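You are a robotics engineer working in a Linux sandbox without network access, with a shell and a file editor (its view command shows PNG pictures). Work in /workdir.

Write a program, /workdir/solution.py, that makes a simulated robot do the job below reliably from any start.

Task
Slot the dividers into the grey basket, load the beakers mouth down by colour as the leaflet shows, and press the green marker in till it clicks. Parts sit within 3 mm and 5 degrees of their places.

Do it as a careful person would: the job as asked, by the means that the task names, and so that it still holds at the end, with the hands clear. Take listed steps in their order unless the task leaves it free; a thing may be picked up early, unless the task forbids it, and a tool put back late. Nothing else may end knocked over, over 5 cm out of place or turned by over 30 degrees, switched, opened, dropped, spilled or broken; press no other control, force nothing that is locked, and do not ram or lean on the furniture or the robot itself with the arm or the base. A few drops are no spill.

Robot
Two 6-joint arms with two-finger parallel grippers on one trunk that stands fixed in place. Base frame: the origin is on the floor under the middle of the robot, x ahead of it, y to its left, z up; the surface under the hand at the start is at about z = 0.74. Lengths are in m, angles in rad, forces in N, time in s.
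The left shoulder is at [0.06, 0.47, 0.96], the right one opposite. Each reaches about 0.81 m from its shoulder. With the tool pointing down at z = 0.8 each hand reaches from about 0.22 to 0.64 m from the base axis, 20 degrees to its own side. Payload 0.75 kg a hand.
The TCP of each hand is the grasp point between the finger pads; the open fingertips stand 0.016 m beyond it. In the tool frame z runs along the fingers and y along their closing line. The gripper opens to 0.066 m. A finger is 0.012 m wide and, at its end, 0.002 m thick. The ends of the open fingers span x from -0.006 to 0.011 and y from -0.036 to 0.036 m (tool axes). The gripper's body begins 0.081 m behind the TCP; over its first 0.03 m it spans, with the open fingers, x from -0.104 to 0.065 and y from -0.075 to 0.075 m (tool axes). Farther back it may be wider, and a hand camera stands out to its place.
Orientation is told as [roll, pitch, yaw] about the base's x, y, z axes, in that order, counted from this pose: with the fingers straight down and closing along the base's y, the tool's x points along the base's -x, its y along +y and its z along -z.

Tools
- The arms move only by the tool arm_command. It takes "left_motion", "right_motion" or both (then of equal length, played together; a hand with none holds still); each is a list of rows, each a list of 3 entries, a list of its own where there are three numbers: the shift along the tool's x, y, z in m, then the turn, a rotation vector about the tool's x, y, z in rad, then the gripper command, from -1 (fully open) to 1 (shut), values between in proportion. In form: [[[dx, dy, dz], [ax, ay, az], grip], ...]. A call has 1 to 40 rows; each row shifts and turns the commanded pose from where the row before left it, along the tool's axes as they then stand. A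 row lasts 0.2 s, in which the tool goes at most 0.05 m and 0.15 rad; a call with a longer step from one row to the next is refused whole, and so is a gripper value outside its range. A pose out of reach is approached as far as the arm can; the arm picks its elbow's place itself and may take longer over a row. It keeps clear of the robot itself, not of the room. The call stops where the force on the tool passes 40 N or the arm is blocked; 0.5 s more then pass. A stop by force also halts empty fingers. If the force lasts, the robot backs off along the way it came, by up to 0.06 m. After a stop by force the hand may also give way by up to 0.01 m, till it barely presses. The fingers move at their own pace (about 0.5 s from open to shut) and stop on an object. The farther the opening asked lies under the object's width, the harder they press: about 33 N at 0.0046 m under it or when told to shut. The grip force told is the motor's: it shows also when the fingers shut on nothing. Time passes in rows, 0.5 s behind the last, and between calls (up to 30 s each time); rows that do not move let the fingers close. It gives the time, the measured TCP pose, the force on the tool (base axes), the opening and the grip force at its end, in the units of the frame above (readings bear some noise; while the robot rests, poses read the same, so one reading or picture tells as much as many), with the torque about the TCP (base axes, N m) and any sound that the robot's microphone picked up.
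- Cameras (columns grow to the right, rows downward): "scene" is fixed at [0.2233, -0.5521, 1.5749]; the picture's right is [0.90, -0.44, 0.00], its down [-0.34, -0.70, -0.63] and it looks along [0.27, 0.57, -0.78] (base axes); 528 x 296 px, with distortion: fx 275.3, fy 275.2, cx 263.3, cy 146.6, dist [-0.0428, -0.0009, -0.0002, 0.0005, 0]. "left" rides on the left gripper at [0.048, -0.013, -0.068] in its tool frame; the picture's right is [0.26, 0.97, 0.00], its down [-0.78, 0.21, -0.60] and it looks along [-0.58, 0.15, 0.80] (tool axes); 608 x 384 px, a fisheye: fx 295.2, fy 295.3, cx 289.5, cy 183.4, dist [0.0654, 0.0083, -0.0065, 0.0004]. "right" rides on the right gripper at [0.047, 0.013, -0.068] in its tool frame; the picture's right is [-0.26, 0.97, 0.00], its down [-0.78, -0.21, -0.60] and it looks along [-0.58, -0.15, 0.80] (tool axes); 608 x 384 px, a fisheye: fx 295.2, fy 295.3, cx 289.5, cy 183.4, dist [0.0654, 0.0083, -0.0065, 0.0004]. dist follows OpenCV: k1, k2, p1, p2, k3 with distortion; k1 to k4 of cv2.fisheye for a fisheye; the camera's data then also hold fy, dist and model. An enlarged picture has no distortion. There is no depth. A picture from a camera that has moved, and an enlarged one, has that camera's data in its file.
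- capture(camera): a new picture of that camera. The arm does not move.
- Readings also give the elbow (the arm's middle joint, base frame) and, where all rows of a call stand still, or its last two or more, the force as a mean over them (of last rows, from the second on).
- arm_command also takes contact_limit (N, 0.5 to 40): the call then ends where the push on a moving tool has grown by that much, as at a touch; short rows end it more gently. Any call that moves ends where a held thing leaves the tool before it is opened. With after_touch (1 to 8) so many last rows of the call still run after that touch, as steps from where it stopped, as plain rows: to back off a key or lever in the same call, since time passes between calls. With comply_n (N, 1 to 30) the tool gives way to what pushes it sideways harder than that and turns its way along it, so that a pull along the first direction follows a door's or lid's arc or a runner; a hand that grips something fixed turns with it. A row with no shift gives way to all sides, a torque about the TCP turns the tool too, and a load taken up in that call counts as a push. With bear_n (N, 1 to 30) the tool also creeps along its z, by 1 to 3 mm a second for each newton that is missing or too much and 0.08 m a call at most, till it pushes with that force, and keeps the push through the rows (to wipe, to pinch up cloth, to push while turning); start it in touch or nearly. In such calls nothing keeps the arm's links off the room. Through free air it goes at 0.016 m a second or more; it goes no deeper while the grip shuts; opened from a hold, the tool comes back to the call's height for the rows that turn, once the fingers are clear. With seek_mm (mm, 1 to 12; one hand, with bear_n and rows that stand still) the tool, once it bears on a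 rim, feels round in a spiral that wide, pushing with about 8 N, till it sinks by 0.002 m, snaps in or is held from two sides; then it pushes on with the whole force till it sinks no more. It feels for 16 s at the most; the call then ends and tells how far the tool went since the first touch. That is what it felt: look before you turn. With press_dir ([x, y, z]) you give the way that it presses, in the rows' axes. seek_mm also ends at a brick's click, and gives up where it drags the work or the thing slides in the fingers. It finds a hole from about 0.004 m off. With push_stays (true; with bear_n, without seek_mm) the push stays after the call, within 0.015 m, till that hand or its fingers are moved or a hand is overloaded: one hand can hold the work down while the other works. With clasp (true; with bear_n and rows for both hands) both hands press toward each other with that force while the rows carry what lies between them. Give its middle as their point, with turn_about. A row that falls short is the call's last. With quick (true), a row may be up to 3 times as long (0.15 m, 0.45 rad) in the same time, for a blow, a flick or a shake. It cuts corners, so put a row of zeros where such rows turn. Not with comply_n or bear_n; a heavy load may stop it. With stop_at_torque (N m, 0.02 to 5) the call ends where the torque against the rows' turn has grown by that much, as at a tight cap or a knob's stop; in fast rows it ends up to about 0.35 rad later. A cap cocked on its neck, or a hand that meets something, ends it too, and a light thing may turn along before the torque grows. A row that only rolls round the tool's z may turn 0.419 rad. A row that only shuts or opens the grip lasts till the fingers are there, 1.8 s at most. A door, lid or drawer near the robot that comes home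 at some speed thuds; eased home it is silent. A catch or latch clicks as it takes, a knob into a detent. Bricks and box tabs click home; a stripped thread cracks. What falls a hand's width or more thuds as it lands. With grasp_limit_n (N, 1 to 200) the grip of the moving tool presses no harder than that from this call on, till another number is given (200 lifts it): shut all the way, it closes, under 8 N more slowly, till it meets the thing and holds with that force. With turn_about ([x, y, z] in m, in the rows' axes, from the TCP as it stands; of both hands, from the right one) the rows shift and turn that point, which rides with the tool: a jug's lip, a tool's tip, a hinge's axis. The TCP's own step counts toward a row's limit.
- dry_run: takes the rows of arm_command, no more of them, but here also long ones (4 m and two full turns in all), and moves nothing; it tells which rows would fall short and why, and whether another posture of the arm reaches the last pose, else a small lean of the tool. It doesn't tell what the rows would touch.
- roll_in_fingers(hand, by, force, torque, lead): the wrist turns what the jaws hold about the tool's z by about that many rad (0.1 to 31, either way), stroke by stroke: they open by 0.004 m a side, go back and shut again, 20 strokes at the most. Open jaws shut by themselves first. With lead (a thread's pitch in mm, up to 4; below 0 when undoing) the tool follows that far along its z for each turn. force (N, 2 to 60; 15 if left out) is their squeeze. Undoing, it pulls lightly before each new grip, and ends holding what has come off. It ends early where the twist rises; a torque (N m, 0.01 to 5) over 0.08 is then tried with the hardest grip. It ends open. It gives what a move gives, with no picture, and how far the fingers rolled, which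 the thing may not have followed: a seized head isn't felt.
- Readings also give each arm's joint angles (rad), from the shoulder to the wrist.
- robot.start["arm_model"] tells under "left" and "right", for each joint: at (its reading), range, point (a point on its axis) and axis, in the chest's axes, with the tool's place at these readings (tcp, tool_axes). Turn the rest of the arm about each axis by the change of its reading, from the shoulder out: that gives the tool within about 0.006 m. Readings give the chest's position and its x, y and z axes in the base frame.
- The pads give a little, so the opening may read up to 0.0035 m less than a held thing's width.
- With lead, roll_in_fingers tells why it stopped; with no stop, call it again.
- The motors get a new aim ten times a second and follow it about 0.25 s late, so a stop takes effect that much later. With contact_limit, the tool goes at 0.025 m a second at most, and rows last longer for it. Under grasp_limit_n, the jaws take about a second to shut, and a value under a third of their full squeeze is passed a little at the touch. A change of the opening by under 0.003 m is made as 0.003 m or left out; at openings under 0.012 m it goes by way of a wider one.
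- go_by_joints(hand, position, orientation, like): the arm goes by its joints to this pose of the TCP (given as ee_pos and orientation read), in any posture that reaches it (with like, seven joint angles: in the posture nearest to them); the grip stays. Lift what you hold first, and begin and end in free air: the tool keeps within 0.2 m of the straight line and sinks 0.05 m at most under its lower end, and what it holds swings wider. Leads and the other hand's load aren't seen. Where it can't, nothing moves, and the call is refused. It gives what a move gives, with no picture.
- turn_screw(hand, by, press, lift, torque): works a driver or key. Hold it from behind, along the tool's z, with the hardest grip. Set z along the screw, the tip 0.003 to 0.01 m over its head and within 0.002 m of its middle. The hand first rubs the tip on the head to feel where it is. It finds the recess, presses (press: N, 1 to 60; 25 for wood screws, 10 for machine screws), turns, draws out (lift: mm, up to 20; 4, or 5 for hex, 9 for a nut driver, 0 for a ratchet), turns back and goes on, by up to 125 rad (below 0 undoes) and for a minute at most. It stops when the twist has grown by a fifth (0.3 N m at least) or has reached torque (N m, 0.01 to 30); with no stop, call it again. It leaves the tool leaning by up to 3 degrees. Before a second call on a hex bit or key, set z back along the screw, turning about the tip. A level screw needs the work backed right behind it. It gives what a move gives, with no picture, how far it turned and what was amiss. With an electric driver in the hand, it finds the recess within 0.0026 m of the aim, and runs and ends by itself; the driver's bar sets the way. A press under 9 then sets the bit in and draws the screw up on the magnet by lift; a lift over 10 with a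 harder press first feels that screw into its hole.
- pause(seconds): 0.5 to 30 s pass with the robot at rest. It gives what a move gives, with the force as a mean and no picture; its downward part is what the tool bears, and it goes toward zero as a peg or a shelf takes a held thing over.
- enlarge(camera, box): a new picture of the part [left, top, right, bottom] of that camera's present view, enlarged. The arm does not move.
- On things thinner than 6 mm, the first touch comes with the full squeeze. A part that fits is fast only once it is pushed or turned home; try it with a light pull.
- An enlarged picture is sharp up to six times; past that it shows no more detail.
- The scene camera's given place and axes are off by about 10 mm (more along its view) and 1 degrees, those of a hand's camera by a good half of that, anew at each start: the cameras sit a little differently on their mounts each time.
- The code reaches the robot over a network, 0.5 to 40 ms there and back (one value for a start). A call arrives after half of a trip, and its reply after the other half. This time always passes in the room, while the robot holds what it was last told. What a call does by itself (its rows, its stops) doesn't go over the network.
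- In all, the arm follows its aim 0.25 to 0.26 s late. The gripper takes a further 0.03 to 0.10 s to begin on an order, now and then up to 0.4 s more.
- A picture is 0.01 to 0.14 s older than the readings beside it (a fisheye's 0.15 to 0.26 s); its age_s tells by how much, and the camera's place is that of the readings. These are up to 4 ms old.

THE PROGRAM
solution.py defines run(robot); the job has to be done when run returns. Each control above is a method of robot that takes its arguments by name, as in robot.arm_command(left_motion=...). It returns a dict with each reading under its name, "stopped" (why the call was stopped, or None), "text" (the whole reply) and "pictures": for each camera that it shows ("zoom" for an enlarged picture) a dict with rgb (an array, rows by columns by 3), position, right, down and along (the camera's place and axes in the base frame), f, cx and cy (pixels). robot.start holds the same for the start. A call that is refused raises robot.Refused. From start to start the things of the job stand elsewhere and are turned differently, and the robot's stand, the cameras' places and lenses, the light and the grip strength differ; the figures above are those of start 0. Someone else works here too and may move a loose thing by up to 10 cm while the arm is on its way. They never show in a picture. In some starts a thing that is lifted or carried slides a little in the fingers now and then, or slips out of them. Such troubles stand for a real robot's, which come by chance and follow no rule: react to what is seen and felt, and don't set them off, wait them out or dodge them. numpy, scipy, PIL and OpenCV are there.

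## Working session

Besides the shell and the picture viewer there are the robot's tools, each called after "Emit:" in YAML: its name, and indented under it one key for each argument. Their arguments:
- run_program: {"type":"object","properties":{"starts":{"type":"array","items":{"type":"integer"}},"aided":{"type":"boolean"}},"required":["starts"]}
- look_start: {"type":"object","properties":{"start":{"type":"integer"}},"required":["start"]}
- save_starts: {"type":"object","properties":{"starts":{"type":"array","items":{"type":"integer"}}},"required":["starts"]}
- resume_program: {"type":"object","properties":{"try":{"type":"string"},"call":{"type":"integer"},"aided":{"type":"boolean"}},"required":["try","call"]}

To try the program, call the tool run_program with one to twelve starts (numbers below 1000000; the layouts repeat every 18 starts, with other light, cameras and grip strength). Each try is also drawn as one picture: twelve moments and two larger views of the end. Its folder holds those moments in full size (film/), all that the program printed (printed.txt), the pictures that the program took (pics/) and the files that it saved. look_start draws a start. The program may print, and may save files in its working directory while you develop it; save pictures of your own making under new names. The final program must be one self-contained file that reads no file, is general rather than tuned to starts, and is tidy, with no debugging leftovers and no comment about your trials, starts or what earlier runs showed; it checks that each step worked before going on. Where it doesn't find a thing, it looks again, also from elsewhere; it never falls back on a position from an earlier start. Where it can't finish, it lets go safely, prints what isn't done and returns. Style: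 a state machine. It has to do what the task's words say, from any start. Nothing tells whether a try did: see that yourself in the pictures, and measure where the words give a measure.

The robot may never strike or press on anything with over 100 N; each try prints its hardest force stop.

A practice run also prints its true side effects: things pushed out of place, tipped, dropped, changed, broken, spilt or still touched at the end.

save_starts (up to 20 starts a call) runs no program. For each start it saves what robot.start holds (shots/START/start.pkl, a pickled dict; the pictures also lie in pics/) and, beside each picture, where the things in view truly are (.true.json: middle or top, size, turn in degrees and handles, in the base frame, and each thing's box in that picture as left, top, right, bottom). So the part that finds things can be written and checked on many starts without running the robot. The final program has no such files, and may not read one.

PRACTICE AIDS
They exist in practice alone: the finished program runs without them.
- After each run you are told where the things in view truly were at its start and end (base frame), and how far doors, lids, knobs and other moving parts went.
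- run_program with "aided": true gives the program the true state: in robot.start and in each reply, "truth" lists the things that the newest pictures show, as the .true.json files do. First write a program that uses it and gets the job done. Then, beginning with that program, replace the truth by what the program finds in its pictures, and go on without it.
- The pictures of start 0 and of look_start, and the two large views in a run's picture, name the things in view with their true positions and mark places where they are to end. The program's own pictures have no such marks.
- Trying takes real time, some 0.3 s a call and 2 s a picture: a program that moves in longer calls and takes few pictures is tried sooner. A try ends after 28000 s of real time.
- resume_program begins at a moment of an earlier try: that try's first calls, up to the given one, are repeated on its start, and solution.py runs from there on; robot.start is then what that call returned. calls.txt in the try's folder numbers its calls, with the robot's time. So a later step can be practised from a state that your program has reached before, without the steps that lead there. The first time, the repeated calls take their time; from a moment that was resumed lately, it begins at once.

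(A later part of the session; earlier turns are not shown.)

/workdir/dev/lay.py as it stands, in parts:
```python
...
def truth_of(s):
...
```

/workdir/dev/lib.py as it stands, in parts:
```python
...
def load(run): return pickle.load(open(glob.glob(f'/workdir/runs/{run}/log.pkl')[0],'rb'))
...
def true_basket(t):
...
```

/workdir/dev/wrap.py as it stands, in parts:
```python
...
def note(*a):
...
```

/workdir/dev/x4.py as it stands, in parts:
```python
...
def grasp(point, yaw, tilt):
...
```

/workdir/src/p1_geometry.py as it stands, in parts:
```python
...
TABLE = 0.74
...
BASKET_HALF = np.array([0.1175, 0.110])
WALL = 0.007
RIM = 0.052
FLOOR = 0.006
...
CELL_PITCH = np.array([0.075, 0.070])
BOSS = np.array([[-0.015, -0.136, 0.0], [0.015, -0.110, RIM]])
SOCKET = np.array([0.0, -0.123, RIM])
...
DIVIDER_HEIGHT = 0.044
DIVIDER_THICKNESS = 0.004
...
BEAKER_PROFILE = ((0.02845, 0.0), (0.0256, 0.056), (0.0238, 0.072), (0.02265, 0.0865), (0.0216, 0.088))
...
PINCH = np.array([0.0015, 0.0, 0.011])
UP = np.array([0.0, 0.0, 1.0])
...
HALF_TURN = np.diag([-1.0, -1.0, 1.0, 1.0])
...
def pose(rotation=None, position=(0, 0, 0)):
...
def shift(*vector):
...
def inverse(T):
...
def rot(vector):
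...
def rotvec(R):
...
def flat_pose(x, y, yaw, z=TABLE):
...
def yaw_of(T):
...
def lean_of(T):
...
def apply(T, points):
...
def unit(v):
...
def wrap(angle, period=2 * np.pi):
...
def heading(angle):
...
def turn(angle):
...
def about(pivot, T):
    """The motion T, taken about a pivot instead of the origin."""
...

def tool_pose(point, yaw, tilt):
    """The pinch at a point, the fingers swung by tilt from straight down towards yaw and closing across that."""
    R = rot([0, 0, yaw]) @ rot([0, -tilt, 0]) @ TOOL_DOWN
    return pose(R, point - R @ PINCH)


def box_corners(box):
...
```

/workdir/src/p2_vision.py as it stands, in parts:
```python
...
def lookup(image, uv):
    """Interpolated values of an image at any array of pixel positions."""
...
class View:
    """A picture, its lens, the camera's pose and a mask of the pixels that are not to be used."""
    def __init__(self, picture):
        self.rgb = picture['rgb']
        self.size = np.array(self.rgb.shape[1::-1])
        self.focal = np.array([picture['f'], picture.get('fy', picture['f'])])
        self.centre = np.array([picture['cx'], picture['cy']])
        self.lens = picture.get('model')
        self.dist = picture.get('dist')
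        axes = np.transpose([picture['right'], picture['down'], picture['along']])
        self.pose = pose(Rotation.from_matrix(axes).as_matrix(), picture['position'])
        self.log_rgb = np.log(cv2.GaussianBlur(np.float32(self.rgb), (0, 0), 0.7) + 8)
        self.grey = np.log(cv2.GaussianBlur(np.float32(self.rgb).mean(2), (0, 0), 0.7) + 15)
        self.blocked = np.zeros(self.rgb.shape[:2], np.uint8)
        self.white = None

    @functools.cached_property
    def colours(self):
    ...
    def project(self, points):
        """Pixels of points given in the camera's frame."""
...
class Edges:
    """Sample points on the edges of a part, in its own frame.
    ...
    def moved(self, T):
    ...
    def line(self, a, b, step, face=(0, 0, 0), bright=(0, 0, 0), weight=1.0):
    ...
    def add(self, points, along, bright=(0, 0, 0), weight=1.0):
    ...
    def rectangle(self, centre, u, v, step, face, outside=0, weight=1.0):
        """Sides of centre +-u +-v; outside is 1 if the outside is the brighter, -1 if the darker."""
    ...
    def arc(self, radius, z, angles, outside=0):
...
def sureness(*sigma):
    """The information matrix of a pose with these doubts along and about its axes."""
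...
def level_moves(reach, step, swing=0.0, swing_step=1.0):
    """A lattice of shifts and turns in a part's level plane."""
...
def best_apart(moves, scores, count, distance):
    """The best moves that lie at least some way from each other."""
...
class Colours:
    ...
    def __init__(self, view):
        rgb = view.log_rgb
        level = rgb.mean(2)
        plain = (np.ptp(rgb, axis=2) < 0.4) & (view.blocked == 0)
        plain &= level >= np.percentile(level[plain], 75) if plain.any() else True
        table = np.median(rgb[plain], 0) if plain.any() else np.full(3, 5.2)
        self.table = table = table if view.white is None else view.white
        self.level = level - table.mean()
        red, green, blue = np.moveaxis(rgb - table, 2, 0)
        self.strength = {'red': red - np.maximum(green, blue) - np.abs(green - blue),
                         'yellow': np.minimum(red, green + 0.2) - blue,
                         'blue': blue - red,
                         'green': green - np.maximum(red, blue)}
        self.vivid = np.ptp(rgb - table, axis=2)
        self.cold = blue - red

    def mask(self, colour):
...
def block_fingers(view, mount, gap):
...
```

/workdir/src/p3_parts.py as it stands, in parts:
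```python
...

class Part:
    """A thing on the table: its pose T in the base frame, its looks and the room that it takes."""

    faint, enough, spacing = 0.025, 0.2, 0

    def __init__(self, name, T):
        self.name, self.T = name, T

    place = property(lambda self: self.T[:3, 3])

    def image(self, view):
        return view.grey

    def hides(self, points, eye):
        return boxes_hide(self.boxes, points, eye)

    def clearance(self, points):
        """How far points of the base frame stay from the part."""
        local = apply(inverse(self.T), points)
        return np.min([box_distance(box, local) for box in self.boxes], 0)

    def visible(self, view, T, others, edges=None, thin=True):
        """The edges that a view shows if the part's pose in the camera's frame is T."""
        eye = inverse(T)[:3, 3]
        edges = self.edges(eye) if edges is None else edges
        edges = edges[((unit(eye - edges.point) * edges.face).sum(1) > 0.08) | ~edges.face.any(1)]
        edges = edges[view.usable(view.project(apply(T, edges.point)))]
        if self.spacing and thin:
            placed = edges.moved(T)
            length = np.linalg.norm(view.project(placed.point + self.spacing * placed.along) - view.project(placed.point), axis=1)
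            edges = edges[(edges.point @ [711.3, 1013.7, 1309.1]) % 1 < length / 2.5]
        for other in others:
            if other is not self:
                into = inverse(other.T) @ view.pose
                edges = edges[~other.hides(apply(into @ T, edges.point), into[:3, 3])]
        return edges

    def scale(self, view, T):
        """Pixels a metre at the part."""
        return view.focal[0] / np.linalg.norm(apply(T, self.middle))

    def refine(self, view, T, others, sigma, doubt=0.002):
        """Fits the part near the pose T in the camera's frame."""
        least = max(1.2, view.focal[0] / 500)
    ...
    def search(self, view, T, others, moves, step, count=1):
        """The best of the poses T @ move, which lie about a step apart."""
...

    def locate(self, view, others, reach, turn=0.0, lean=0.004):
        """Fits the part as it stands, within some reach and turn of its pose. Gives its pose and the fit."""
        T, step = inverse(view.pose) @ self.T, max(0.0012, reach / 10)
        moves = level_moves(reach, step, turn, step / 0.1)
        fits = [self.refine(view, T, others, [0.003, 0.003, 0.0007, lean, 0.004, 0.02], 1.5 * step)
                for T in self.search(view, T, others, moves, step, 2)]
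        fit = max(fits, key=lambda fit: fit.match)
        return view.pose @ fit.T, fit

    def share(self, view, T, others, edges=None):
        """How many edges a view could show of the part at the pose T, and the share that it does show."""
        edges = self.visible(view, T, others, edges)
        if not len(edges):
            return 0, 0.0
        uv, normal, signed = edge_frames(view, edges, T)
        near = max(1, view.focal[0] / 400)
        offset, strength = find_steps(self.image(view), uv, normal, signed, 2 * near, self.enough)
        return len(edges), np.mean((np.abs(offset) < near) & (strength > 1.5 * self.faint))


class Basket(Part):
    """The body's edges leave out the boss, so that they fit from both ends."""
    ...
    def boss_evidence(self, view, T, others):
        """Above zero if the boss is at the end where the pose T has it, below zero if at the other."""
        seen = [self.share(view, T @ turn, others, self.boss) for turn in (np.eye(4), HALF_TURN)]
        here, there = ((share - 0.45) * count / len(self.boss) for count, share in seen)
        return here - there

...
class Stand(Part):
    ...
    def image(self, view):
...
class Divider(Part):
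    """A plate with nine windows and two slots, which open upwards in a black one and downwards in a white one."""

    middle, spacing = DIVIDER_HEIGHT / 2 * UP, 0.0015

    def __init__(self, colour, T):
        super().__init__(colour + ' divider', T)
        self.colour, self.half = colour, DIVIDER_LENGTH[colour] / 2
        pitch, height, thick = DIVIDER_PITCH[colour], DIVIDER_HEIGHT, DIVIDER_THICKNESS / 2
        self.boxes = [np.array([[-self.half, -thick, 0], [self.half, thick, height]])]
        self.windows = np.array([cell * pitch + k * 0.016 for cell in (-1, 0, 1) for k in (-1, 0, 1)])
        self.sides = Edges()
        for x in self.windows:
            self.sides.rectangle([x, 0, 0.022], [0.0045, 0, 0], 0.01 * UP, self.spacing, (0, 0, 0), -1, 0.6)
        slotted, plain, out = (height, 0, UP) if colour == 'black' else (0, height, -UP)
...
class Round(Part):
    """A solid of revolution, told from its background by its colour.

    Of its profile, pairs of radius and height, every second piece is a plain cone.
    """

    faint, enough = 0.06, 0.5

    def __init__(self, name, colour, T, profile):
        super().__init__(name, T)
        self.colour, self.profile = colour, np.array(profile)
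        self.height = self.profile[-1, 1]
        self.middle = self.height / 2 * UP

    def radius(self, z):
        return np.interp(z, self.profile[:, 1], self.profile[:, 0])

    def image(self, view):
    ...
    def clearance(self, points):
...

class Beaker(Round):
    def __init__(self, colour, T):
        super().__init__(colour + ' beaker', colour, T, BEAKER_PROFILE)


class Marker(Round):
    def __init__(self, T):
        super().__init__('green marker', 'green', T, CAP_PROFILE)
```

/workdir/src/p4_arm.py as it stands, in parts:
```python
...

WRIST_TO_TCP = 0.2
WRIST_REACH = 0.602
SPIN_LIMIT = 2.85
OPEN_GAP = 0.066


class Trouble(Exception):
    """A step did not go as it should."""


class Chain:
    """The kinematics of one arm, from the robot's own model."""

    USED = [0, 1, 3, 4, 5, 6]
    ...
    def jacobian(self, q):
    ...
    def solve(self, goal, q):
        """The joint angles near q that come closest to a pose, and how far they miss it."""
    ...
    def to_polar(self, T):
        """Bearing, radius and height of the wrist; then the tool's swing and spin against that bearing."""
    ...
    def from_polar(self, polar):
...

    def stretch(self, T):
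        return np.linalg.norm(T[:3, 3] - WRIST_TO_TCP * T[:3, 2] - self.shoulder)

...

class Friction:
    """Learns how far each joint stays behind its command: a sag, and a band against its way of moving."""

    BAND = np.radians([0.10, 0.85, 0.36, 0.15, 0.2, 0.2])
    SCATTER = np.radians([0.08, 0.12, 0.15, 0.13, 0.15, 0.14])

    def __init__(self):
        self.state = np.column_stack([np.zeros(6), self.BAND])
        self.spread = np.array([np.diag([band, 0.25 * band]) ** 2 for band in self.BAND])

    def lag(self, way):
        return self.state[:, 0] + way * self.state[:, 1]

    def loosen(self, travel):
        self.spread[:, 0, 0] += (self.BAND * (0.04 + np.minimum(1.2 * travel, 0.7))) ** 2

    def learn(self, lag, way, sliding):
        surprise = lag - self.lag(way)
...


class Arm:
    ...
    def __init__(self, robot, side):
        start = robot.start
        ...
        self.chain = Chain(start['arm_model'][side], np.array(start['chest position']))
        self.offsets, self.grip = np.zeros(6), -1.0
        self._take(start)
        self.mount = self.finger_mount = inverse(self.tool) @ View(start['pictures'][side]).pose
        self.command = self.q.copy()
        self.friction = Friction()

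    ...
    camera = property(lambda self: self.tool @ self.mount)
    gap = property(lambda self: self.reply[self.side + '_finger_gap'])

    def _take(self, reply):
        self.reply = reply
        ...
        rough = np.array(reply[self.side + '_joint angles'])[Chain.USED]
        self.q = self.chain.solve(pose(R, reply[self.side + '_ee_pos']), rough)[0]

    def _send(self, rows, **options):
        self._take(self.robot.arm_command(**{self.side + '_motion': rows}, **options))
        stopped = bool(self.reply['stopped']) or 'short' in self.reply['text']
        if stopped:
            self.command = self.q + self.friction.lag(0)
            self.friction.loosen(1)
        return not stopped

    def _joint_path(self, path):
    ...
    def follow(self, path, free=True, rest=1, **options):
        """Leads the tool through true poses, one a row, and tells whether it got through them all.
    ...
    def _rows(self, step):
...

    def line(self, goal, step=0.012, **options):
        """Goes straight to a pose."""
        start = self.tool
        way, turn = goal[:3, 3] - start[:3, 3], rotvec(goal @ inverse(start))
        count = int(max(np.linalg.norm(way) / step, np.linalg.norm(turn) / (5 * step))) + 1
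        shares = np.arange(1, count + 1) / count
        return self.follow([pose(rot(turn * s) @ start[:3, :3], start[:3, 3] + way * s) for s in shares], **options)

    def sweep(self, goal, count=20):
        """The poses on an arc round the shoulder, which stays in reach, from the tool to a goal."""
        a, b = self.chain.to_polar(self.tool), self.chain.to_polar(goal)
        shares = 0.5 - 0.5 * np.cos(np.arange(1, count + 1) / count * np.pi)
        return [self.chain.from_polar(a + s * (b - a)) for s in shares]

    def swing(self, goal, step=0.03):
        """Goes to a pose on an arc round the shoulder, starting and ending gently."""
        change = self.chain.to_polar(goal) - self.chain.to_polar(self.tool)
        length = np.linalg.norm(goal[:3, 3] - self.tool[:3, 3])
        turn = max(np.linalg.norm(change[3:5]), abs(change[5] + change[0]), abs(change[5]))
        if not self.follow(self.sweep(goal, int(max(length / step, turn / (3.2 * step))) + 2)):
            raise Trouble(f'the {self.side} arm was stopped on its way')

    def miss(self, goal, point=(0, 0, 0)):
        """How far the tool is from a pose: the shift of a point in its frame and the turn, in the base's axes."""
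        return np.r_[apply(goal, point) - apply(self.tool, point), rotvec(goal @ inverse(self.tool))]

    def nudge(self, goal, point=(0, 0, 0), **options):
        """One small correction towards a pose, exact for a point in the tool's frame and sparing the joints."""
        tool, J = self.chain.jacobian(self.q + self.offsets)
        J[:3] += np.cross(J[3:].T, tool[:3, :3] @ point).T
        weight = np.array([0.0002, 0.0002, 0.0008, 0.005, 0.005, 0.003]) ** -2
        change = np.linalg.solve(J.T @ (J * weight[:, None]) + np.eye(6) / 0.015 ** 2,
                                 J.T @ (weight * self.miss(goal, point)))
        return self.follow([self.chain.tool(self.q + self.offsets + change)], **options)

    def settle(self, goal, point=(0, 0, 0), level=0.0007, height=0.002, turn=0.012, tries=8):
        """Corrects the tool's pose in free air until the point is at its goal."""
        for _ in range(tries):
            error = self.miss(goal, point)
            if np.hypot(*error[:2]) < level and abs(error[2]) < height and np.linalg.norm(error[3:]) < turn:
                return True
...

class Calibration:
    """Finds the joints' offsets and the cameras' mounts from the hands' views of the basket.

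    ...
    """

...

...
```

```bash
cd /workdir && python3 - <<'E'
p='src/p2_vision.py'; s=open(p).read()
s=s.replace("        self.white = None\n","").replace("        self.table = table = table if view.white is None else view.white\n","")
open(p,'w').write(s)

p='src/p4_arm.py'; s=open(p).read()
s=s.replace('''WRIST_TO_TCP = 0.2
WRIST_REACH = 0.602
SPIN_LIMIT = 2.85
OPEN_GAP = 0.066
''','''LINK = 0.303
WRIST_TO_TCP = 0.2
WRIST_REACH = 0.602
JOINT_STIFFNESS = np.array([43.0, 265.0, 227.0, 10.4, 37.0, 10.4])
OPEN_GAP = 0.066
''')
s=s.replace('''    """A step did not go as it should."""
''','''    """A step did not go as it should."""


class Slipped(Trouble):
    """What the hand held has left it."""
''')
a=s.index('    def stretch(self, T):'); b=s.index('class Friction:')
s=s[:a]+'''    def _wrist(self, T):
        """Bearing, elevation and distance of the wrist from the shoulder, and how much farther it could go."""
        x, y, z = np.moveaxis(T[..., :3, 3] - WRIST_TO_TCP * T[..., :3, 2] - self.shoulder, -1, 0)
        elevation, distance = np.arctan2(z, np.hypot(x, y)), np.sqrt(x * x + y * y + z * z)
        reach = np.minimum(WRIST_REACH, 2 * LINK * np.cos(np.maximum(0.21 - elevation, 0)))
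        return np.arctan2(y, x), elevation, distance, reach - distance

    def spare(self, T):
        return self._wrist(T)[3]

    def posture(self, T):
        """The forearm's roll, the wrist's bend and the hand's spin at any array of poses."""
        bearing, elevation, distance, _ = self._wrist(T)
        slope = (elevation - np.arccos(np.minimum(distance / (2 * LINK), 1)))[..., None]
        forearm, axis = heading(bearing) * np.cos(slope) + UP * np.sin(slope), T[..., :3, 2]
        hinge = unit(np.cross(forearm, axis))
        roll = np.arccos(np.clip((hinge * heading(bearing + np.pi / 2)).sum(-1), -1, 1))
        spin = np.arctan2((hinge * T[..., :3, 0]).sum(-1), (hinge * T[..., :3, 1]).sum(-1))
        return roll, np.arccos(np.clip((forearm * axis).sum(-1), -1, 1)), spin

    def slack(self, T):
        """How much farther than these poses the wrist could go; below zero they are out of reach."""
        bearing, elevation, distance, spare = self._wrist(T)
        roll, bend, spin = self.posture(T)
        easy = (roll < 1.3) & (bend > 0.4) & (bend < 2.05) & (np.abs(spin) < 2.85 - 0.35 * roll)
        return np.where(easy & (np.abs(bearing) < 1.75) & (distance * np.cos(elevation) > 0.2), spare, -1.0)

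    def lean_in(self, T, pivot, spare=0.002):
        """The pose T, leant towards the shoulder about a pivot just as far as the reach demands."""
        axis = unit(np.cross(pivot - self.shoulder, UP))
        for angle in np.arange(0, 0.6, 0.004):
            leant = about(pivot, pose(rot(angle * axis))) @ T
            if self.spare(leant) >= spare:
                break
        return leant


'''+s[b:]
s=s.replace('''        self.mount = self.finger_mount = inverse(self.tool) @ View(start['pictures'][side]).pose
''','''        self.lens = View(start['pictures'][side])
        self.mount = self.finger_mount = self.told_mount = inverse(self.tool) @ self.lens.pose
''')
s=s.replace("self.offsets, self.grip = np.zeros(6), -1.0","self.offsets, self.grip, self.sounds = np.zeros(6), -1.0, []")
s=s.replace('''        self.q = self.chain.solve(pose(R, reply[self.side + '_ee_pos']), rough)[0]
''','''        self.q = self.chain.solve(pose(R, reply[self.side + '_ee_pos']), rough)[0]
        if reply.get('heard'):
            self.sounds.append(reply['heard'])
''')
s=s.replace('''        self._take(self.robot.arm_command(**{self.side + '_motion': rows}, **options))
        stopped = bool(self.reply['stopped']) or 'short' in self.reply['text']
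        if stopped:
            self.command = self.q + self.friction.lag(0)
            self.friction.loosen(1)
        return not stopped
''','''        held = self.holds
        self._take(self.robot.arm_command(**{self.side + '_motion': rows}, **options))
        note('lag', self.side, self.q, self.command, self.reply[self.side + '_ft_force'], self.reply[self.side + '_wrist_torque'])
        stopped = bool(self.reply['stopped']) or 'short by' in self.reply['text']
        if stopped:
            self.command = self.q + self.friction.lag(0)
            self.friction.loosen(1)
        if held and not self.holds:
            raise Slipped(f'the {self.side} hand lost what it held')
        return not stopped
''')
s=s.replace('''    gap = property(lambda self: self.reply[self.side + '_finger_gap'])
''','''    gap = property(lambda self: self.reply[self.side + '_finger_gap'])
    holds = property(lambda self: self.grip == 1 and self.shut and self.gap > 0.0012)
''')
s=s.replace("self.offsets, self.grip, self.sounds = np.zeros(6), -1.0, []","self.offsets, self.grip, self.shut, self.sounds = np.zeros(6), -1.0, False, []")
a=s.index('    def line(self, goal, step=0.012'); b=s.index('class Calibration:')
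s=s[:a]+'''    def line(self, goal, step=0.012, **options):
        """Goes straight to a pose."""
        start = self.tool
        way, angles = goal[:3, 3] - start[:3, 3], rotvec(goal @ inverse(start))
        count = int(max(np.linalg.norm(way) / step, np.linalg.norm(angles) / (5 * step))) + 1
        shares = np.arange(1, count + 1) / count
        if not self.follow([pose(rot(angles * s) @ start[:3, :3], start[:3, 3] + way * s) for s in shares], **options):
            raise Trouble(f'the {self.side} arm was stopped on its way')

    def swing(self, goal, step=0.04):
        """Goes to a pose on an arc round the shoulder, without dipping, starting and ending gently."""
        start = self.tool
        a, b = self.chain.to_polar(start), self.chain.to_polar(goal)
        change, length = b - a, np.linalg.norm(goal[:3, 3] - start[:3, 3])
        angle = max(np.linalg.norm(change[3:5]), abs(change[5] + change[0]), abs(change[5]))
        count, path = int(max(length / step, angle / (3.2 * step))) + 2, []
        for s in 0.5 - 0.5 * np.cos(np.arange(1, count) / count * np.pi):
            polar = a + s * change
            polar[2] += max(0, start[2, 3] + s * (goal[2, 3] - start[2, 3]) - self.chain.from_polar(polar)[2, 3])
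            polar[1] = min(polar[1], np.sqrt(WRIST_REACH ** 2 - polar[2] ** 2))
            path.append(self.chain.from_polar(polar))
        if not self.follow(path + [goal]):
            raise Trouble(f'the {self.side} arm was stopped on its way')

    def above(self, T, height):
        """The pose T, raised by some height and leant in if it would be out of reach there."""
        raised = shift(0, 0, height) @ T
        return self.chain.lean_in(raised, raised[:3, 3] - 0.05 * UP)

    def miss(self, goal, point=PINCH):
        """How far the tool is from a pose: the shift of a point in its frame and the turn, in the base's axes."""
        return np.r_[apply(goal, point) - apply(self.tool, point), rotvec(goal @ inverse(self.tool))]

    def _jacobian(self, point):
        tool, J = self.chain.jacobian(self.q + self.offsets)
        J[:3] += np.cross(J[3:].T, tool[:3, :3] @ point).T
        return J

    def settle(self, goal, point=PINCH, level=0.0007, height=0.002, angle=0.012, tries=8):
        """Corrects the tool's pose in free air, sparing the joints, until a point in its frame is at its goal."""
        weight = np.array([0.0002, 0.0002, 0.0008, 0.005, 0.005, 0.003]) ** -2
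        for attempt in range(tries + 1):
            error, J = self.miss(goal, point), self._jacobian(point)
            ease = 1 + max(0, attempt - 3) / 4
            there = np.all(np.array([np.hypot(*error[:2]), abs(error[2]), np.linalg.norm(error[3:])])
                           < ease * np.array([level, height, angle]))
            if there or attempt == tries:
                return there
            change = np.linalg.solve(J.T @ (J * weight[:, None]) + np.eye(6) / 0.015 ** 2, J.T @ (weight * error))
            self.follow([self.chain.tool(self.q + self.offsets + change)])

    def lower(self, goal, point=PINCH, step=0.007, within=0.001, most=0.008):
        """Sinks straight to a pose in short steps, pressing lightly at most, and tells whether it got there."""
        extra = 0.0
        for _ in range(40):
            height = -self.miss(goal, point)[2]
            if height < within:
                return True
            wanted = max(height - step, 0)
            if extra > most or not self.follow([shift(0, 0, wanted - extra) @ goal], free=False):
                break
            extra = max(extra + np.clip(0.6 * (-self.miss(goal, point)[2] - wanted), -0.002, 0.003), -0.002)
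        return False

    def push(self, goal, force, point=PINCH, rows=4):
        """Bears straight down with a force at the pose goal, by leading each joint as far as it will yield."""
        strain = self._jacobian(point)[2] * -force / JOINT_STIFFNESS
        target = self._joint_path([goal])[0] + strain + self.friction.lag(np.tanh(strain / Friction.BAND))
        poses = [self.chain.tool(self.command + s * (target - self.command)) for s in np.linspace(0, 1, rows + 1)]
        self.command = target
        return self._send(sum((self._rows(inverse(a) @ b) for a, b in zip(poses, poses[1:])), []) + self._rows(np.eye(4)))

    def relax(self):
        """Takes the strain out of the joints, so that the hand stays where it is when it lets go."""
        self.push(self.tool, 0.0, rows=2)

    def set_gap(self, gap, squeeze=200):
        self.grip, self.shut = float(np.clip(1 - 2 * gap / OPEN_GAP, -1, 1)), False
        self._send(self._rows(np.eye(4)), grasp_limit_n=squeeze)
        self.shut = gap == 0

    def frame(self, points):
        """The box of this hand's picture that holds some points, or None if enlarging would not pay."""
        uv, size = self.lens.project(apply(inverse(self.camera), points)), self.lens.size
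        low, high = np.clip(uv.min(0) - 12, 0, size), np.clip(uv.max(0) + 12, 0, size)
        half = np.minimum(np.maximum((high - low) / 2, max(52, 0.3 * np.max(high - low))), size / 2)
        middle = np.clip((low + high) / 2, half, size - half)
        return np.int32(np.r_[middle - half, middle + half]).tolist() if half.max() < 190 else None

    def look(self, points=None):
        """A picture from this hand's camera with the fingers masked, enlarged round some points if any are given."""
        held = self.holds
        self._take(self.robot.pause(seconds=0.5))
        if held and not self.holds:
            raise Slipped(f'the {self.side} hand lost what it held')
        box = None if points is None else self.frame(points)
        if box is None:
            view = View(self.robot.capture(camera=self.side)['pictures'][self.side])
        else:
            view = View(self.robot.enlarge(camera=self.side, box=box)['pictures']['zoom'])
        view.arm, view.q, view.pose = self, self.q, self.camera
        block_fingers(view, self.mount, self.gap)
        return view


'''+s[b:]
open(p,'w').write(s)

p='src/p3_parts.py'; s=open(p).read()
a=s.index('class Part:'); b=s.index('    def image(self, view):')
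s=s[:a]+'''class Part:
    """A thing on the table: its pose T in the base frame, its looks and the room that it takes."""

    faint, enough, spacing, colour = 0.025, 0.2, 0, None

    def __init__(self, name, T):
        self.name, self.T = name, T

    place = property(lambda self: self.T[:3, 3])

    def corners(self, margin=0.0):
        """Corners of a box round the part, in the base frame."""
        boxes = np.array(self.boxes)
        return apply(self.T, box_corners([boxes[:, 0].min(0) - margin, boxes[:, 1].max(0) + margin]))

'''+s[b:]
s=s.replace("def locate(self, view, others, reach, turn=0.0, lean=0.004):","def locate(self, view, others, reach, swing=0.0, lean=0.004):").replace("level_moves(reach, step, turn, step / 0.1)","level_moves(reach, step, swing, step / 0.1)")
s=s.replace('''    def share(self, view, T, others, edges=None):''','''    def locate_held(self, view, others, across):
        """Fits the part as it may have slid and turned between the pads; across is the doubt along their closing line."""
        T, ticks = inverse(view.pose) @ self.T, np.arange(-7, 8)
        moves = np.array([shift(0.0018 * x, 0, 0.0018 * z) @ about(self.pinch, pose(rot([0, self.tip_step * tip, 0])))
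                          for x, z, tip in itertools.product(ticks, ticks, ticks)])
        to_pinch = np.eye(6)
        to_pinch[:3, 3:] = np.cross(np.eye(3), self.pinch).T
        prior = to_pinch.T @ sureness(0.005, across, 0.005, 0.008, 0.08, 0.003) @ to_pinch
        starts = [T] + self.search(view, T, others, moves, 0.0018, 2)
        fits = [self.refine(view, start, others, prior, 0.0025) for start in starts]
        fit = max(fits, key=lambda fit: fit.match + 0.03 * (fit is fits[0]))
        return view.pose @ fit.T, fit

    def share(self, view, T, others, edges=None):''')
s=s.replace("for turn in (np.eye(4), HALF_TURN)]","for way in (np.eye(4), HALF_TURN)]").replace("self.share(view, T @ turn, others","self.share(view, T @ way, others")
s=s.replace('''    middle, spacing = DIVIDER_HEIGHT / 2 * UP, 0.0015
''','''    middle, spacing = DIVIDER_HEIGHT / 2 * UP, 0.0015
    pinch, width, opening, squeeze, tip_step = 0.035 * UP, DIVIDER_THICKNESS, 0.026, 200, 0.02
    turns, tilts = np.array([0, np.pi]), np.arange(-8, 15) * 0.05
''')
s=s.replace('''    faint, enough = 0.06, 0.5

    def __init__(self, name, colour, T, profile):''','''    faint, enough, tip_step = 0.06, 0.5, 0.04
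    turns, tilts = np.arange(32) * np.pi / 16, np.arange(19) * 0.05

    def __init__(self, name, colour, T, profile):''')
s=s.replace('''        self.middle = self.height / 2 * UP

    def radius''','''        self.middle = self.height / 2 * UP
        self.boxes = [np.array([[-1, -1, 0], [1, 1, 0]]) * self.radius(0) + np.outer([0, self.height], UP)]
        self.width = 2 * self.radius(self.pinch[2])

    def radius''')
s=s.replace('''    def hides(self, points, eye):
        way = eye - points
        nearest''','''    def visible(self, view, T, others, edges=None, thin=True):
        """Leaves out the outline that has a thing of the same colour behind it."""
        edges = super().visible(view, T, others, edges, thin)
        for other in others:
            if other is not self and other.colour == self.colour:
                into = inverse(other.T) @ view.pose
                points = apply(into @ T, edges.point)
                edges = edges[~other.hides(points, points + 3 * (points - into[:3, 3]))]
        return edges

    def coloured(self, view, others):
        """How much of the part's top a view could show, and the share of that which has its colour."""
        top = Edges()
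        for share in (0.3, 0.7):
            top.arc(share * self.radius(self.height), self.height, np.arange(12) * np.pi / 6)
        T = inverse(view.pose) @ self.T
        uv = view.project(apply(T, Part.visible(self, view, T, others, top).point))
        return len(uv) / len(top), lookup(np.float32(view.colours.mask(self.colour)), uv).mean() if len(uv) else 0.0

    def hides(self, points, eye):
        way = eye - points
        nearest''')
s=s.replace('''class Beaker(Round):
''','''class Beaker(Round):
    pinch, opening, squeeze = 0.072 * UP, 0.062, 20

''').replace('''class Marker(Round):
''','''class Marker(Round):
    pinch, opening, squeeze = 0.009 * UP, 0.036, 200

''')
open(p,'w').write(s)
E
cat > src/p5_plan.py <<'E'
# ----------------------------------------------------------------------------------------------
# Planning
# ----------------------------------------------------------------------------------------------

# A finger's cross-sections in the tool's frame: z, its span along x and how far it stands out from the pad.
FINGER_SECTIONS = ((0.016, -0.004, 0.008, 0.0025), (0.002, -0.008, 0.011, 0.008), (-0.012, -0.012, 0.015, 0.014),
                   (-0.025, -0.017, 0.023, 0.019), (-0.037, -0.021, 0.027, 0.024), (-0.06, -0.026, 0.022, 0.03))
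HAND_BODY = np.array([(x, y, z) for x, z in ((0.055, -0.063), (0.065, -0.077)) for y in np.linspace(-0.04, 0.04, 5)]
                     + [(x, y, -0.081) for x in np.linspace(-0.104, 0.065, 7) for y in np.linspace(-0.075, 0.075, 7)])
TALLEST = TABLE + FLOOR + BEAKER_PROFILE[-1][1]
RELAY_COST = 3.0
BASKET_LEEWAY = (0.042, 0.4)


class Seat:
    """The place of one part, in the basket's frame."""

    def __init__(self, name, T):
        self.name, self.T = name, T


SEATS = ([Seat('black divider', flat_pose(0, k * CELL_PITCH[1], 0, FLOOR)) for k in (0.5, -0.5)]
         + [Seat('white divider', flat_pose(k * CELL_PITCH[0], 0, np.pi / 2, FLOOR)) for k in (0.5, -0.5)]
         + [Seat(colour + ' beaker', flat_pose(*(CELL_PITCH * [column, row]), 0, FLOOR))
            for colour, row in (('blue', 1), ('yellow', 0), ('red', -1)) for column in (-1, 0, 1)]
         + [Seat('green marker', shift(SOCKET))])


class Move:
    """One carry: the tool's pose in the part's frame, and the part's poses where it is taken and where it goes."""

    def __init__(self, arm, part, grasp, start, end, seat=None):
        self.arm, self.part, self.grasp, self.start, self.end, self.seat = arm, part, grasp, start, end, seat


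def hand_points(gap):
    fingers = [(x, side * (gap / 2 + y), z) for z, back, front, thick in FINGER_SECTIONS
               for x in np.linspace(back, front, 3) for y in (0.001, thick) for side in (-1, 1)]
    return np.vstack([fingers, HAND_BODY])


def hand_room(poses, gap, obstacles):
    """How far the hand stays from the table and the obstacles at each of some poses."""
    points = np.einsum('kij,nj->kni', poses[:, :3, :3], hand_points(gap)) + poses[:, None, :3, 3]
    room = points[..., 2] - TABLE
    for part in obstacles:
        corners = part.corners(0.025)
        near = np.all((points > corners.min(0)) & (points < corners.max(0)), -1)
        room[near] = np.minimum(room[near], part.clearance(points[near]))
    return room.min(1)


def shortfall(value, wanted):
    return np.maximum(1 - value / wanted, 0) ** 2


def stance_costs(arm, poses, gap, obstacles, spare=0.0):
    """How awkward it is to work at each of an array of tool poses; infinite where it cannot be done."""
    slack = np.minimum(arm.chain.slack(poses) - spare, arm.chain.slack(shift(0, 0, 0.055) @ poses))
    roll, bend, spin = arm.chain.posture(poses)
    room = np.zeros(slack.shape)
    room[slack >= 0] = hand_room(poses[slack >= 0], gap, obstacles)
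    tilt = np.arccos(np.clip(-poses[..., 2, 2], -1, 1))
    cost = ((tilt / 0.5) ** 2 + 0.1 * spin ** 2 + 0.5 * roll ** 2 + shortfall(bend, 0.8)
            + 0.8 * shortfall(slack, 0.025) + 3 * shortfall(room, 0.012))
    return np.where(room > 0.0025, cost, np.inf)


class Stances:
    """The best way for an arm to hold a part at a pose, for each of some grasps."""

    def __init__(self, arm, part, T, obstacles, grasps=None, spare=0.0):
        self.arm, self.part = arm, part
        self.grasps = np.array([tool_pose(part.pinch, 0, tilt) for tilt in part.tilts] if grasps is None else grasps)
        turned = np.array([T @ turn(angle) for angle in part.turns])
        costs = stance_costs(arm, turned @ self.grasps[:, None], part.opening, [p for p in obstacles if p is not part], spare)
        self.cost, self.poses = costs.min(1), turned[costs.argmin(1)]

    def cost_to(self, end):
        return np.min(self.cost + end.cost)

    def move_to(self, end, seat=None):
        k = np.argmin(self.cost + end.cost)
        return Move(self.arm, self.part, self.grasps[k], self.poses[k], end.poses[k], seat)


def needed_tilt(arm, point):
    """About how far the hand must be tilted to reach a point."""
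    return np.arcsin(np.clip((np.linalg.norm(point[:2] - arm.chain.shoulder[:2]) - 0.582) / WRIST_TO_TCP, 0, 1))


def wall_grasps():
    """Tool poses in the basket's frame, and openings, that pinch the top of a wall or the boss."""
    x, y = BASKET_HALF - WALL / 2
    spots = ([(side * x, along, np.pi / 2, 0.024) for side in (-1, 1) for along in (-0.07, 0, 0.07)]
             + [(along, side * y, 0, 0.024) for side in (-1, 1) for along in (-0.075, 0.075)]
             + [(0, y, 0, 0.024), (0, SOCKET[1] - 0.002, np.pi / 2, 0.048)])
    return [(np.array([tool_pose(np.array([x, y, RIM - 0.008]), yaw + back, tilt)
                       for back in (0, np.pi) for tilt in np.arange(-2, 7) * 0.1]), gap) for x, y, yaw, gap in spots]


class Planner:
    """Chooses which hand takes which part where, and where the basket should stand for that."""

    def __init__(self, scene):
        self.scene = scene

    def stances(self, arm, part, T, grasps=None):
        spare = 0.006 if isinstance(part, Marker) else 0.0
        return Stances(arm, part, T, self.scene.parts, grasps, spare)

    def takes(self, arm, part):
        """Ways to take a part where it is; a divider just out of reach is taken with a slight lean."""
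        T = part.T
        stances = self.stances(arm, part, T)
        if isinstance(part, Divider) and stances.cost.min() > 3:
            side = np.sign(apply(inverse(T), arm.chain.shoulder)[1])
            for lean in (0.04, 0.08, 0.12, 0.16):
                leant = self.stances(arm, part, T @ about(part.pinch, pose(rot([-side * lean, 0, 0]))))
                better = leant.cost + 20 * lean < stances.cost
                stances.cost[better], stances.poses[better] = leant.cost[better] + 20 * lean, leant.poses[better]
        return stances

    def free_spots(self, part, middle, count):
        """Poses on the bare table, well clear of everything, that are nearest to a point."""
        grid = np.array([(x, y, TABLE + 0.01) for x in np.arange(0.26, 0.56, 0.02) for y in np.arange(-0.38, 0.4, 0.02)])
        room = np.min([other.clearance(grid) for other in self.scene.parts if other is not part], 0)
        score = np.linalg.norm(grid[:, :2] - middle, axis=1) + 0.3 * shortfall(room, 0.09)
        score[room < 0.055] = np.inf
        spots = np.array([flat_pose(x, y, 0) for x, y, _ in grid])
        return best_apart(spots, -score, count, 0.035)

    def next_move(self, parts, seats):
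        """The first carry of the easiest way to bring parts to seats, by way of the table if need be."""
        scene, sample = self.scene, parts[0]
        takes = {(arm, part): self.takes(arm, part) for arm in scene.arms for part in parts}
        puts = {(arm, part, seat): self.stances(arm, part, scene.basket.T @ seat.T)
                for arm in scene.arms for part in parts for seat in seats}
        spots = self.free_spots(None, (0.36, 0.0), 8) if isinstance(sample, Beaker) else []
        stops = [{arm: Stances(arm, sample, T, scene.parts) for arm in scene.arms} for T in spots]

        def best_way(part, seat):
            ways = [(takes[arm, part].cost_to(puts[arm, part, seat]), takes[arm, part], puts[arm, part, seat], seat)
                    for arm in scene.arms]
            ways += [(RELAY_COST + takes[first, part].cost_to(stop[first]) + stop[second].cost_to(puts[second, part, seat]),
                      takes[first, part], stop[first], None)
                     for stop in stops for first, second in itertools.product(scene.arms, repeat=2)]
            return min(ways, key=lambda way: way[0])

        ways = {(part, seat): best_way(part, seat) for part in parts for seat in seats}
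        count = min(len(parts), len(seats))
        pairings = [list(zip(some, chosen)) for some in itertools.permutations(parts, count)
                    for chosen in itertools.combinations(seats, count)]
        pairs = min(pairings, key=lambda pairs: sum(min(ways[pair][0], 100) for pair in pairs))
        possible = [ways[pair] + (pair[1],) for pair in pairs if np.isfinite(ways[pair][0])]
        if not possible:
            return None
        _, take, put, seat, _ = max(possible, key=lambda way: (way[3] is not None and way[1].part.relayed, self.depth(way[4])))
        return take.move_to(put, seat)

    def depth(self, seat):
        """How far a seat lies from the nearer shoulder; the far ones are filled first."""
        return min(np.linalg.norm(apply(self.scene.basket.T, seat.T[:3, 3]) - arm.chain.shoulder) for arm in self.scene.arms)

    def strain(self, basket, seats):
        """How hard the seats are to reach with the basket at a pose; above 1 it is better moved."""
        scene, worst = self.scene, 0.0
        for seat in seats:
            T = basket @ seat.T
            if 'divider' in seat.name:
                tilts = Divider.tilts[:, None]
                poses = T @ SLOT_GRASPS
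                fits = scene.left.chain.slack(shift(0, 0, 0.055) @ poses) > 0.004
                strain = np.min(np.where(fits, np.abs(tilts) / 0.5, 2 - 5 * np.minimum(scene.left.chain.spare(poses).max(), 0)))
            elif 'beaker' in seat.name:
                strain = min(needed_tilt(arm, T[:3, 3]) for arm in scene.arms) / 0.55
            else:
                strain = needed_tilt(scene.left, T[:3, 3]) / 0.4
            worst = max(worst, strain)
        return worst

    def basket_move(self, seats, least):
        """A drag that brings the seats into easier reach, if the strain is above least and there is one."""
        scene, basket = self.scene, self.scene.basket
        now = self.strain(basket.T, seats)
        if now <= least:
            return None
        moves = level_moves(0.105, 0.015, 0.4, 0.1)
        goals = moves.copy()
        goals[:, :3, :3], goals[:, :3, 3] = moves[:, :3, :3] @ basket.T[:3, :3], moves[:, :3, 3] + basket.place
        away = np.linalg.norm(goals[:, :2, 3] - scene.basket_home[:2, 3], axis=1)
        turned = np.abs(wrap(np.arctan2(goals[:, 1, 0], goals[:, 0, 0]) - yaw_of(scene.basket_home)))
        beyond = np.maximum(away / BASKET_LEEWAY[0], turned / BASKET_LEEWAY[1])
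        effort = 2 * np.linalg.norm(moves[:, :2, 3], axis=1) + 0.3 * np.abs(moves[:, 1, 0]) + (beyond > 1.01) * (0.6 + 0.2 * beyond)
        options = [(max(self.strain(goal, seats), 0.6) + cost, goal) for goal, cost in zip(goals, effort)
                   if cost + 0.6 < now and self.clear_way(goal)]
        for cost, goal in sorted(options, key=lambda option: option[0]):
            move = self.drag_to(goal) if cost < now - 0.05 else None
            if move:
                return move
        return None

    def clear_way(self, goal):
        """Whether the basket can slide to a pose without meeting anything or going farther back."""
        scene, start = self.scene, self.scene.basket.T
        outline = Edges()
        outline.rectangle([0, 0, 0.01], [BASKET_HALF[0], 0, 0], [0, BASKET_HALF[1], 0], 0.02, UP)
        outline = np.vstack([outline.point, box_corners([[*-BASKET_HALF, 0.01], [*BASKET_HALF, 0.01]]), box_corners(BOSS)])
        points = np.array([apply(between(start, goal, share), outline) for share in np.linspace(0, 1, 5)])
        if points[..., 0].max() > points[0, :, 0].max() + 0.002 or points[-1, :, 0].min() < min(0.22, points[0, :, 0].min()):
            return False
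        for part in scene.parts:
            if part is not scene.basket and not scene.in_basket(part):
                room = part.clearance(points).min(1) - (0.022 if isinstance(part, Marker) else 0)
                if room.min() < min(0.012, room[0] - 0.001):
                    return False
        return True

    def drag_to(self, goal):
        scene, best, lowest = self.scene, None, np.inf
        outside = [part for part in scene.parts if part is not scene.basket and not scene.in_basket(part)]
        inside = [part for part in scene.parts if scene.in_basket(part)]
        for arm, (grasps, gap) in itertools.product([arm for arm in scene.arms if not arm.holds], wall_grasps()):
            costs = (stance_costs(arm, scene.basket.T @ grasps, gap, outside + inside, 0.005)
                     + stance_costs(arm, goal @ grasps, gap, outside, 0.005))
            spins = [arm.chain.posture(T @ grasps)[2] for T in (scene.basket.T, goal)]
            costs[np.abs(spins[0] - spins[1]) > 2] = np.inf
            if costs.min() < lowest:
                best, lowest = Move(arm, scene.basket, grasps[costs.argmin()], scene.basket.T, goal), costs.min()
                best.opening = gap
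        return best


SLOT_GRASPS = np.array([[turn(angle) @ tool_pose(Divider.pinch, 0, tilt) for angle in Divider.turns] for tilt in Divider.tilts])
E
git mv 2>/dev/null; mv src/p5_scene.py src/p6_scene.py
python3 - <<'E'
p='/workdir/src/p1_geometry.py'; s=open(p).read()
s=s.replace('''def tool_pose(''','''def between(a, b, share):
    """The pose at a share of the straight way from a to b."""
    return pose(rot(rotvec(b @ inverse(a)) * share) @ a[:3, :3], a[:3, 3] + share * (b[:3, 3] - a[:3, 3]))


def tool_pose(''')
open(p,'w').write(s)
p='/workdir/src/p4_arm.py'; s=open(p).read()
s=s.replace('''        shares = np.arange(1, count + 1) / count
        if not self.follow([pose(rot(angles * s) @ start[:3, :3], start[:3, 3] + way * s) for s in shares], **options):''','''        if not self.follow([between(start, goal, k / count) for k in range(1, count + 1)], **options):''')
open(p,'w').write(s)
p='/workdir/src/p3_parts.py'; s=open(p).read()
s=s.replace("faint, enough, spacing, colour = 0.025, 0.2, 0, None","faint, enough, spacing, colour, relayed = 0.025, 0.2, 0, None, False")
open(p,'w').write(s)
E
cd dev && cat > t_plan.py <<'E'
from lib import *
from lay import truth_of
class A:
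    holds=False
    def __init__(s,st,side): s.side=side; s.chain=Chain(st['arm_model'][side],np.array(st['chest position']))
class Sc:
    def in_basket(s,p): return p is not s.basket and np.all(np.abs(apply(inverse(s.basket.T),p.place)[:2])<[0.12,0.135])
for s in (map(int,sys.argv[1:]) if len(sys.argv)>1 else range(18)):
    st=pickle.load(open(f'/workdir/shots/{s}/start.pkl','rb')); sc=Sc(); sc.arms=sc.left,sc.right=A(st,'left'),A(st,'right'); sc.parts=[]; t0=time.time()
    for t in truth_of(s):
        n=t['name']
        if 'basket' in n: sc.basket=p=Basket(true_basket(t))
        elif n.endswith('divider'): p=Divider(n.split()[1],flat_pose(*t['centre'][:2],np.radians(t['yaw']),TABLE+0.006))
        elif n.endswith('beaker'): p=Beaker(n.split()[0],flat_pose(*t['centre'][:2],0))
        elif n=='green marker': p=Marker(flat_pose(*t['centre'][:2],0,TABLE+0.014))
        else: continue
        sc.parts.append(p)
    sc.basket_home=sc.basket.T.copy(); pl=Planner(sc); todo=list(SEATS); done=set(); out=[]; phase=None
    while todo and len(out)<40:
        name=todo[0].name; kind='divider' in name
        if kind!=phase:
            phase=kind; seats=[x for x in todo if ('divider' in x.name)==kind]; a=pl.strain(sc.basket.T,seats); m=pl.basket_move(seats,1.0)
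            if m:
                D=m.end@inverse(sc.basket.T)
                for p in [p for p in sc.parts if sc.in_basket(p)]: p.T=D@p.T
                sc.basket.T=m.end; out.append('[%.1f>%.1f %s %.0fmm %.0fd]'%(a,pl.strain(m.end,seats),m.arm.side[0],1e3*np.linalg.norm(m.end[:3,3]-sc.basket_home[:3,3]),np.degrees(wrap(yaw_of(m.end)-yaw_of(sc.basket_home)))))
            else: out.append('[%.1f]'%a)
        parts=[p for p in sc.parts if p.name==name and p not in done]
        if not parts: out.append('unseen'); todo=[x for x in todo if x.name!=name]; continue
        m=pl.next_move(parts,[x for x in todo if x.name==name])
        if not m: out.append('FAIL-'+name[:3]); todo=[x for x in todo if x.name!=name]; continue
        out.append('%s%s%d%s'%('' if m.seat else '~',m.arm.side[0].upper(),np.degrees(np.arccos(-m.grasp[2,2]))+.5,'' if lean_of(m.start)<0.01 else '(lean%.0f)'%np.degrees(lean_of(m.start))))
        m.part.T=m.end; m.part.relayed=True
        if m.seat: todo.remove(m.seat); done.add(m.part)
    print(s,' '.join(out),'%.0fs'%(time.time()-t0))
E
python3 t_plan.py
```

```text
0 [0.6] L9 L0 L14 L0 [0.9] R32 L29 ~R0 L0 R17 R26 ~R0 L0 R3 R11 R23 L0 8s
1 [0.7] L20 L3 L17 L3 [1.6>0.7 l 34mm 23d] R3 R0 R26 R6 R14 R26 R20 R32 ~R0 L0 FAIL-gre 7s
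2 [0.0] L3 L0 L6 L3 [0.7] L26 ~R14 L0 ~R0 L0 ~R0 L14 R29 R23 R23 R14 R9 L20 8s
3 [2.2>0.6 r 34mm 11d] L14 L0 L9 L0 [1.5>1.4 r 34mm 23d] R0 R9 R26 R17 R0 ~R0 L0 R23 ~R0 L9 R9 FAIL-gre 9s
4 [0.2] L3 L0 L9 L0 [0.8] L23 R34 R20 L26 ~R0 L0 ~R23 L0 L26 ~R0 L0 ~R14 L0 L0 8s
5 [1.1>0.6 l 21mm 0d] L17 L0 L14 L3 [1.0>0.6 r 34mm -17d] R20 R9 R3 ~R0 L20 R23 R14 ~R0 L0 ~R0 L11 R32 L0 9s
6 [0.0] L6 L3 L3 L0 [0.7] L23 ~R0 L14 R26 L32 ~R0 L0 ~R20 L0 L23 ~R0 L0 ~R14 L0 L0 9s
7 [2.2>0.7 l 34mm 17d] L20 L3 L17 L3 [1.0] R29 L26 ~R0 L14 R17 R32 ~R0 L0 R6 R20 ~R0 L0 L0 9s
8 [0.3] L11 L0 L9 L0 [0.5] R26 R11 ~R0 L9 R17 R3 ~R0 L0 R0 R11 R26 L0 6s
9 [2.2>0.6 l 34mm 23d] L20 L3 L3 FAIL-whi [1.2>0.8 r 34mm 11d] R23 R14 R3 ~R0 L26 R26 R17 ~R0 L17 ~R0 L0 ~R46 L3 L0 10s
10 [2.1>0.7 l 34mm -11d] L17 L6 L20 L3 [1.3>1.0 l 34mm -17d] L29 R29 ~R0 L17 R29 R14 ~R0 L6 R6 R17 R34 L0 9s
11 [2.2>1.2 r 34mm 6d] L37 L11 L11 L32 [1.0] R29 ~R0 L20 R14 R17 ~R0 L6 R6 R9 R23 R0 L0 8s
12 [0.0] L0 L0 L3 L0 [0.4] R14 R29 L23 R3 R17 R34 R0 R11 R26 L0 5s
13 [0.0] L3 L3 L3 L0 [0.4] ~R0 L14 ~R6 L9 L3 L32 L20 ~R0 L0 L20 ~R26 L0 ~R0 L0 L0 9s
14 [2.3>1.2 l 34mm -17d] L34 L11 L11 L37 [0.9] R26 ~R0 L20 R14 R14 R29 R3 R6 R20 R0 L0 8s
15 [2.0>0.5 l 34mm 0d] L14 L0 L11(lean7) L0 [1.5>1.1 l 34mm -23d] ~R0 L0 ~R11 L0 ~R0 L9 ~R0 L17 ~R0 L6 R26 R34 R20 R11 FAIL-gre 11s
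16 [0.7] L17 L3 L20 L3 [0.7] L23 R20 ~R0 L11 R23 R9 ~R0 L0 R11 R0 R26 L0 7s
17 [0.0] L0 L0 L0 L0 [0.8] L23 R23 R17 R20 R11 R3 R9 R0 R0 L20 6s
```

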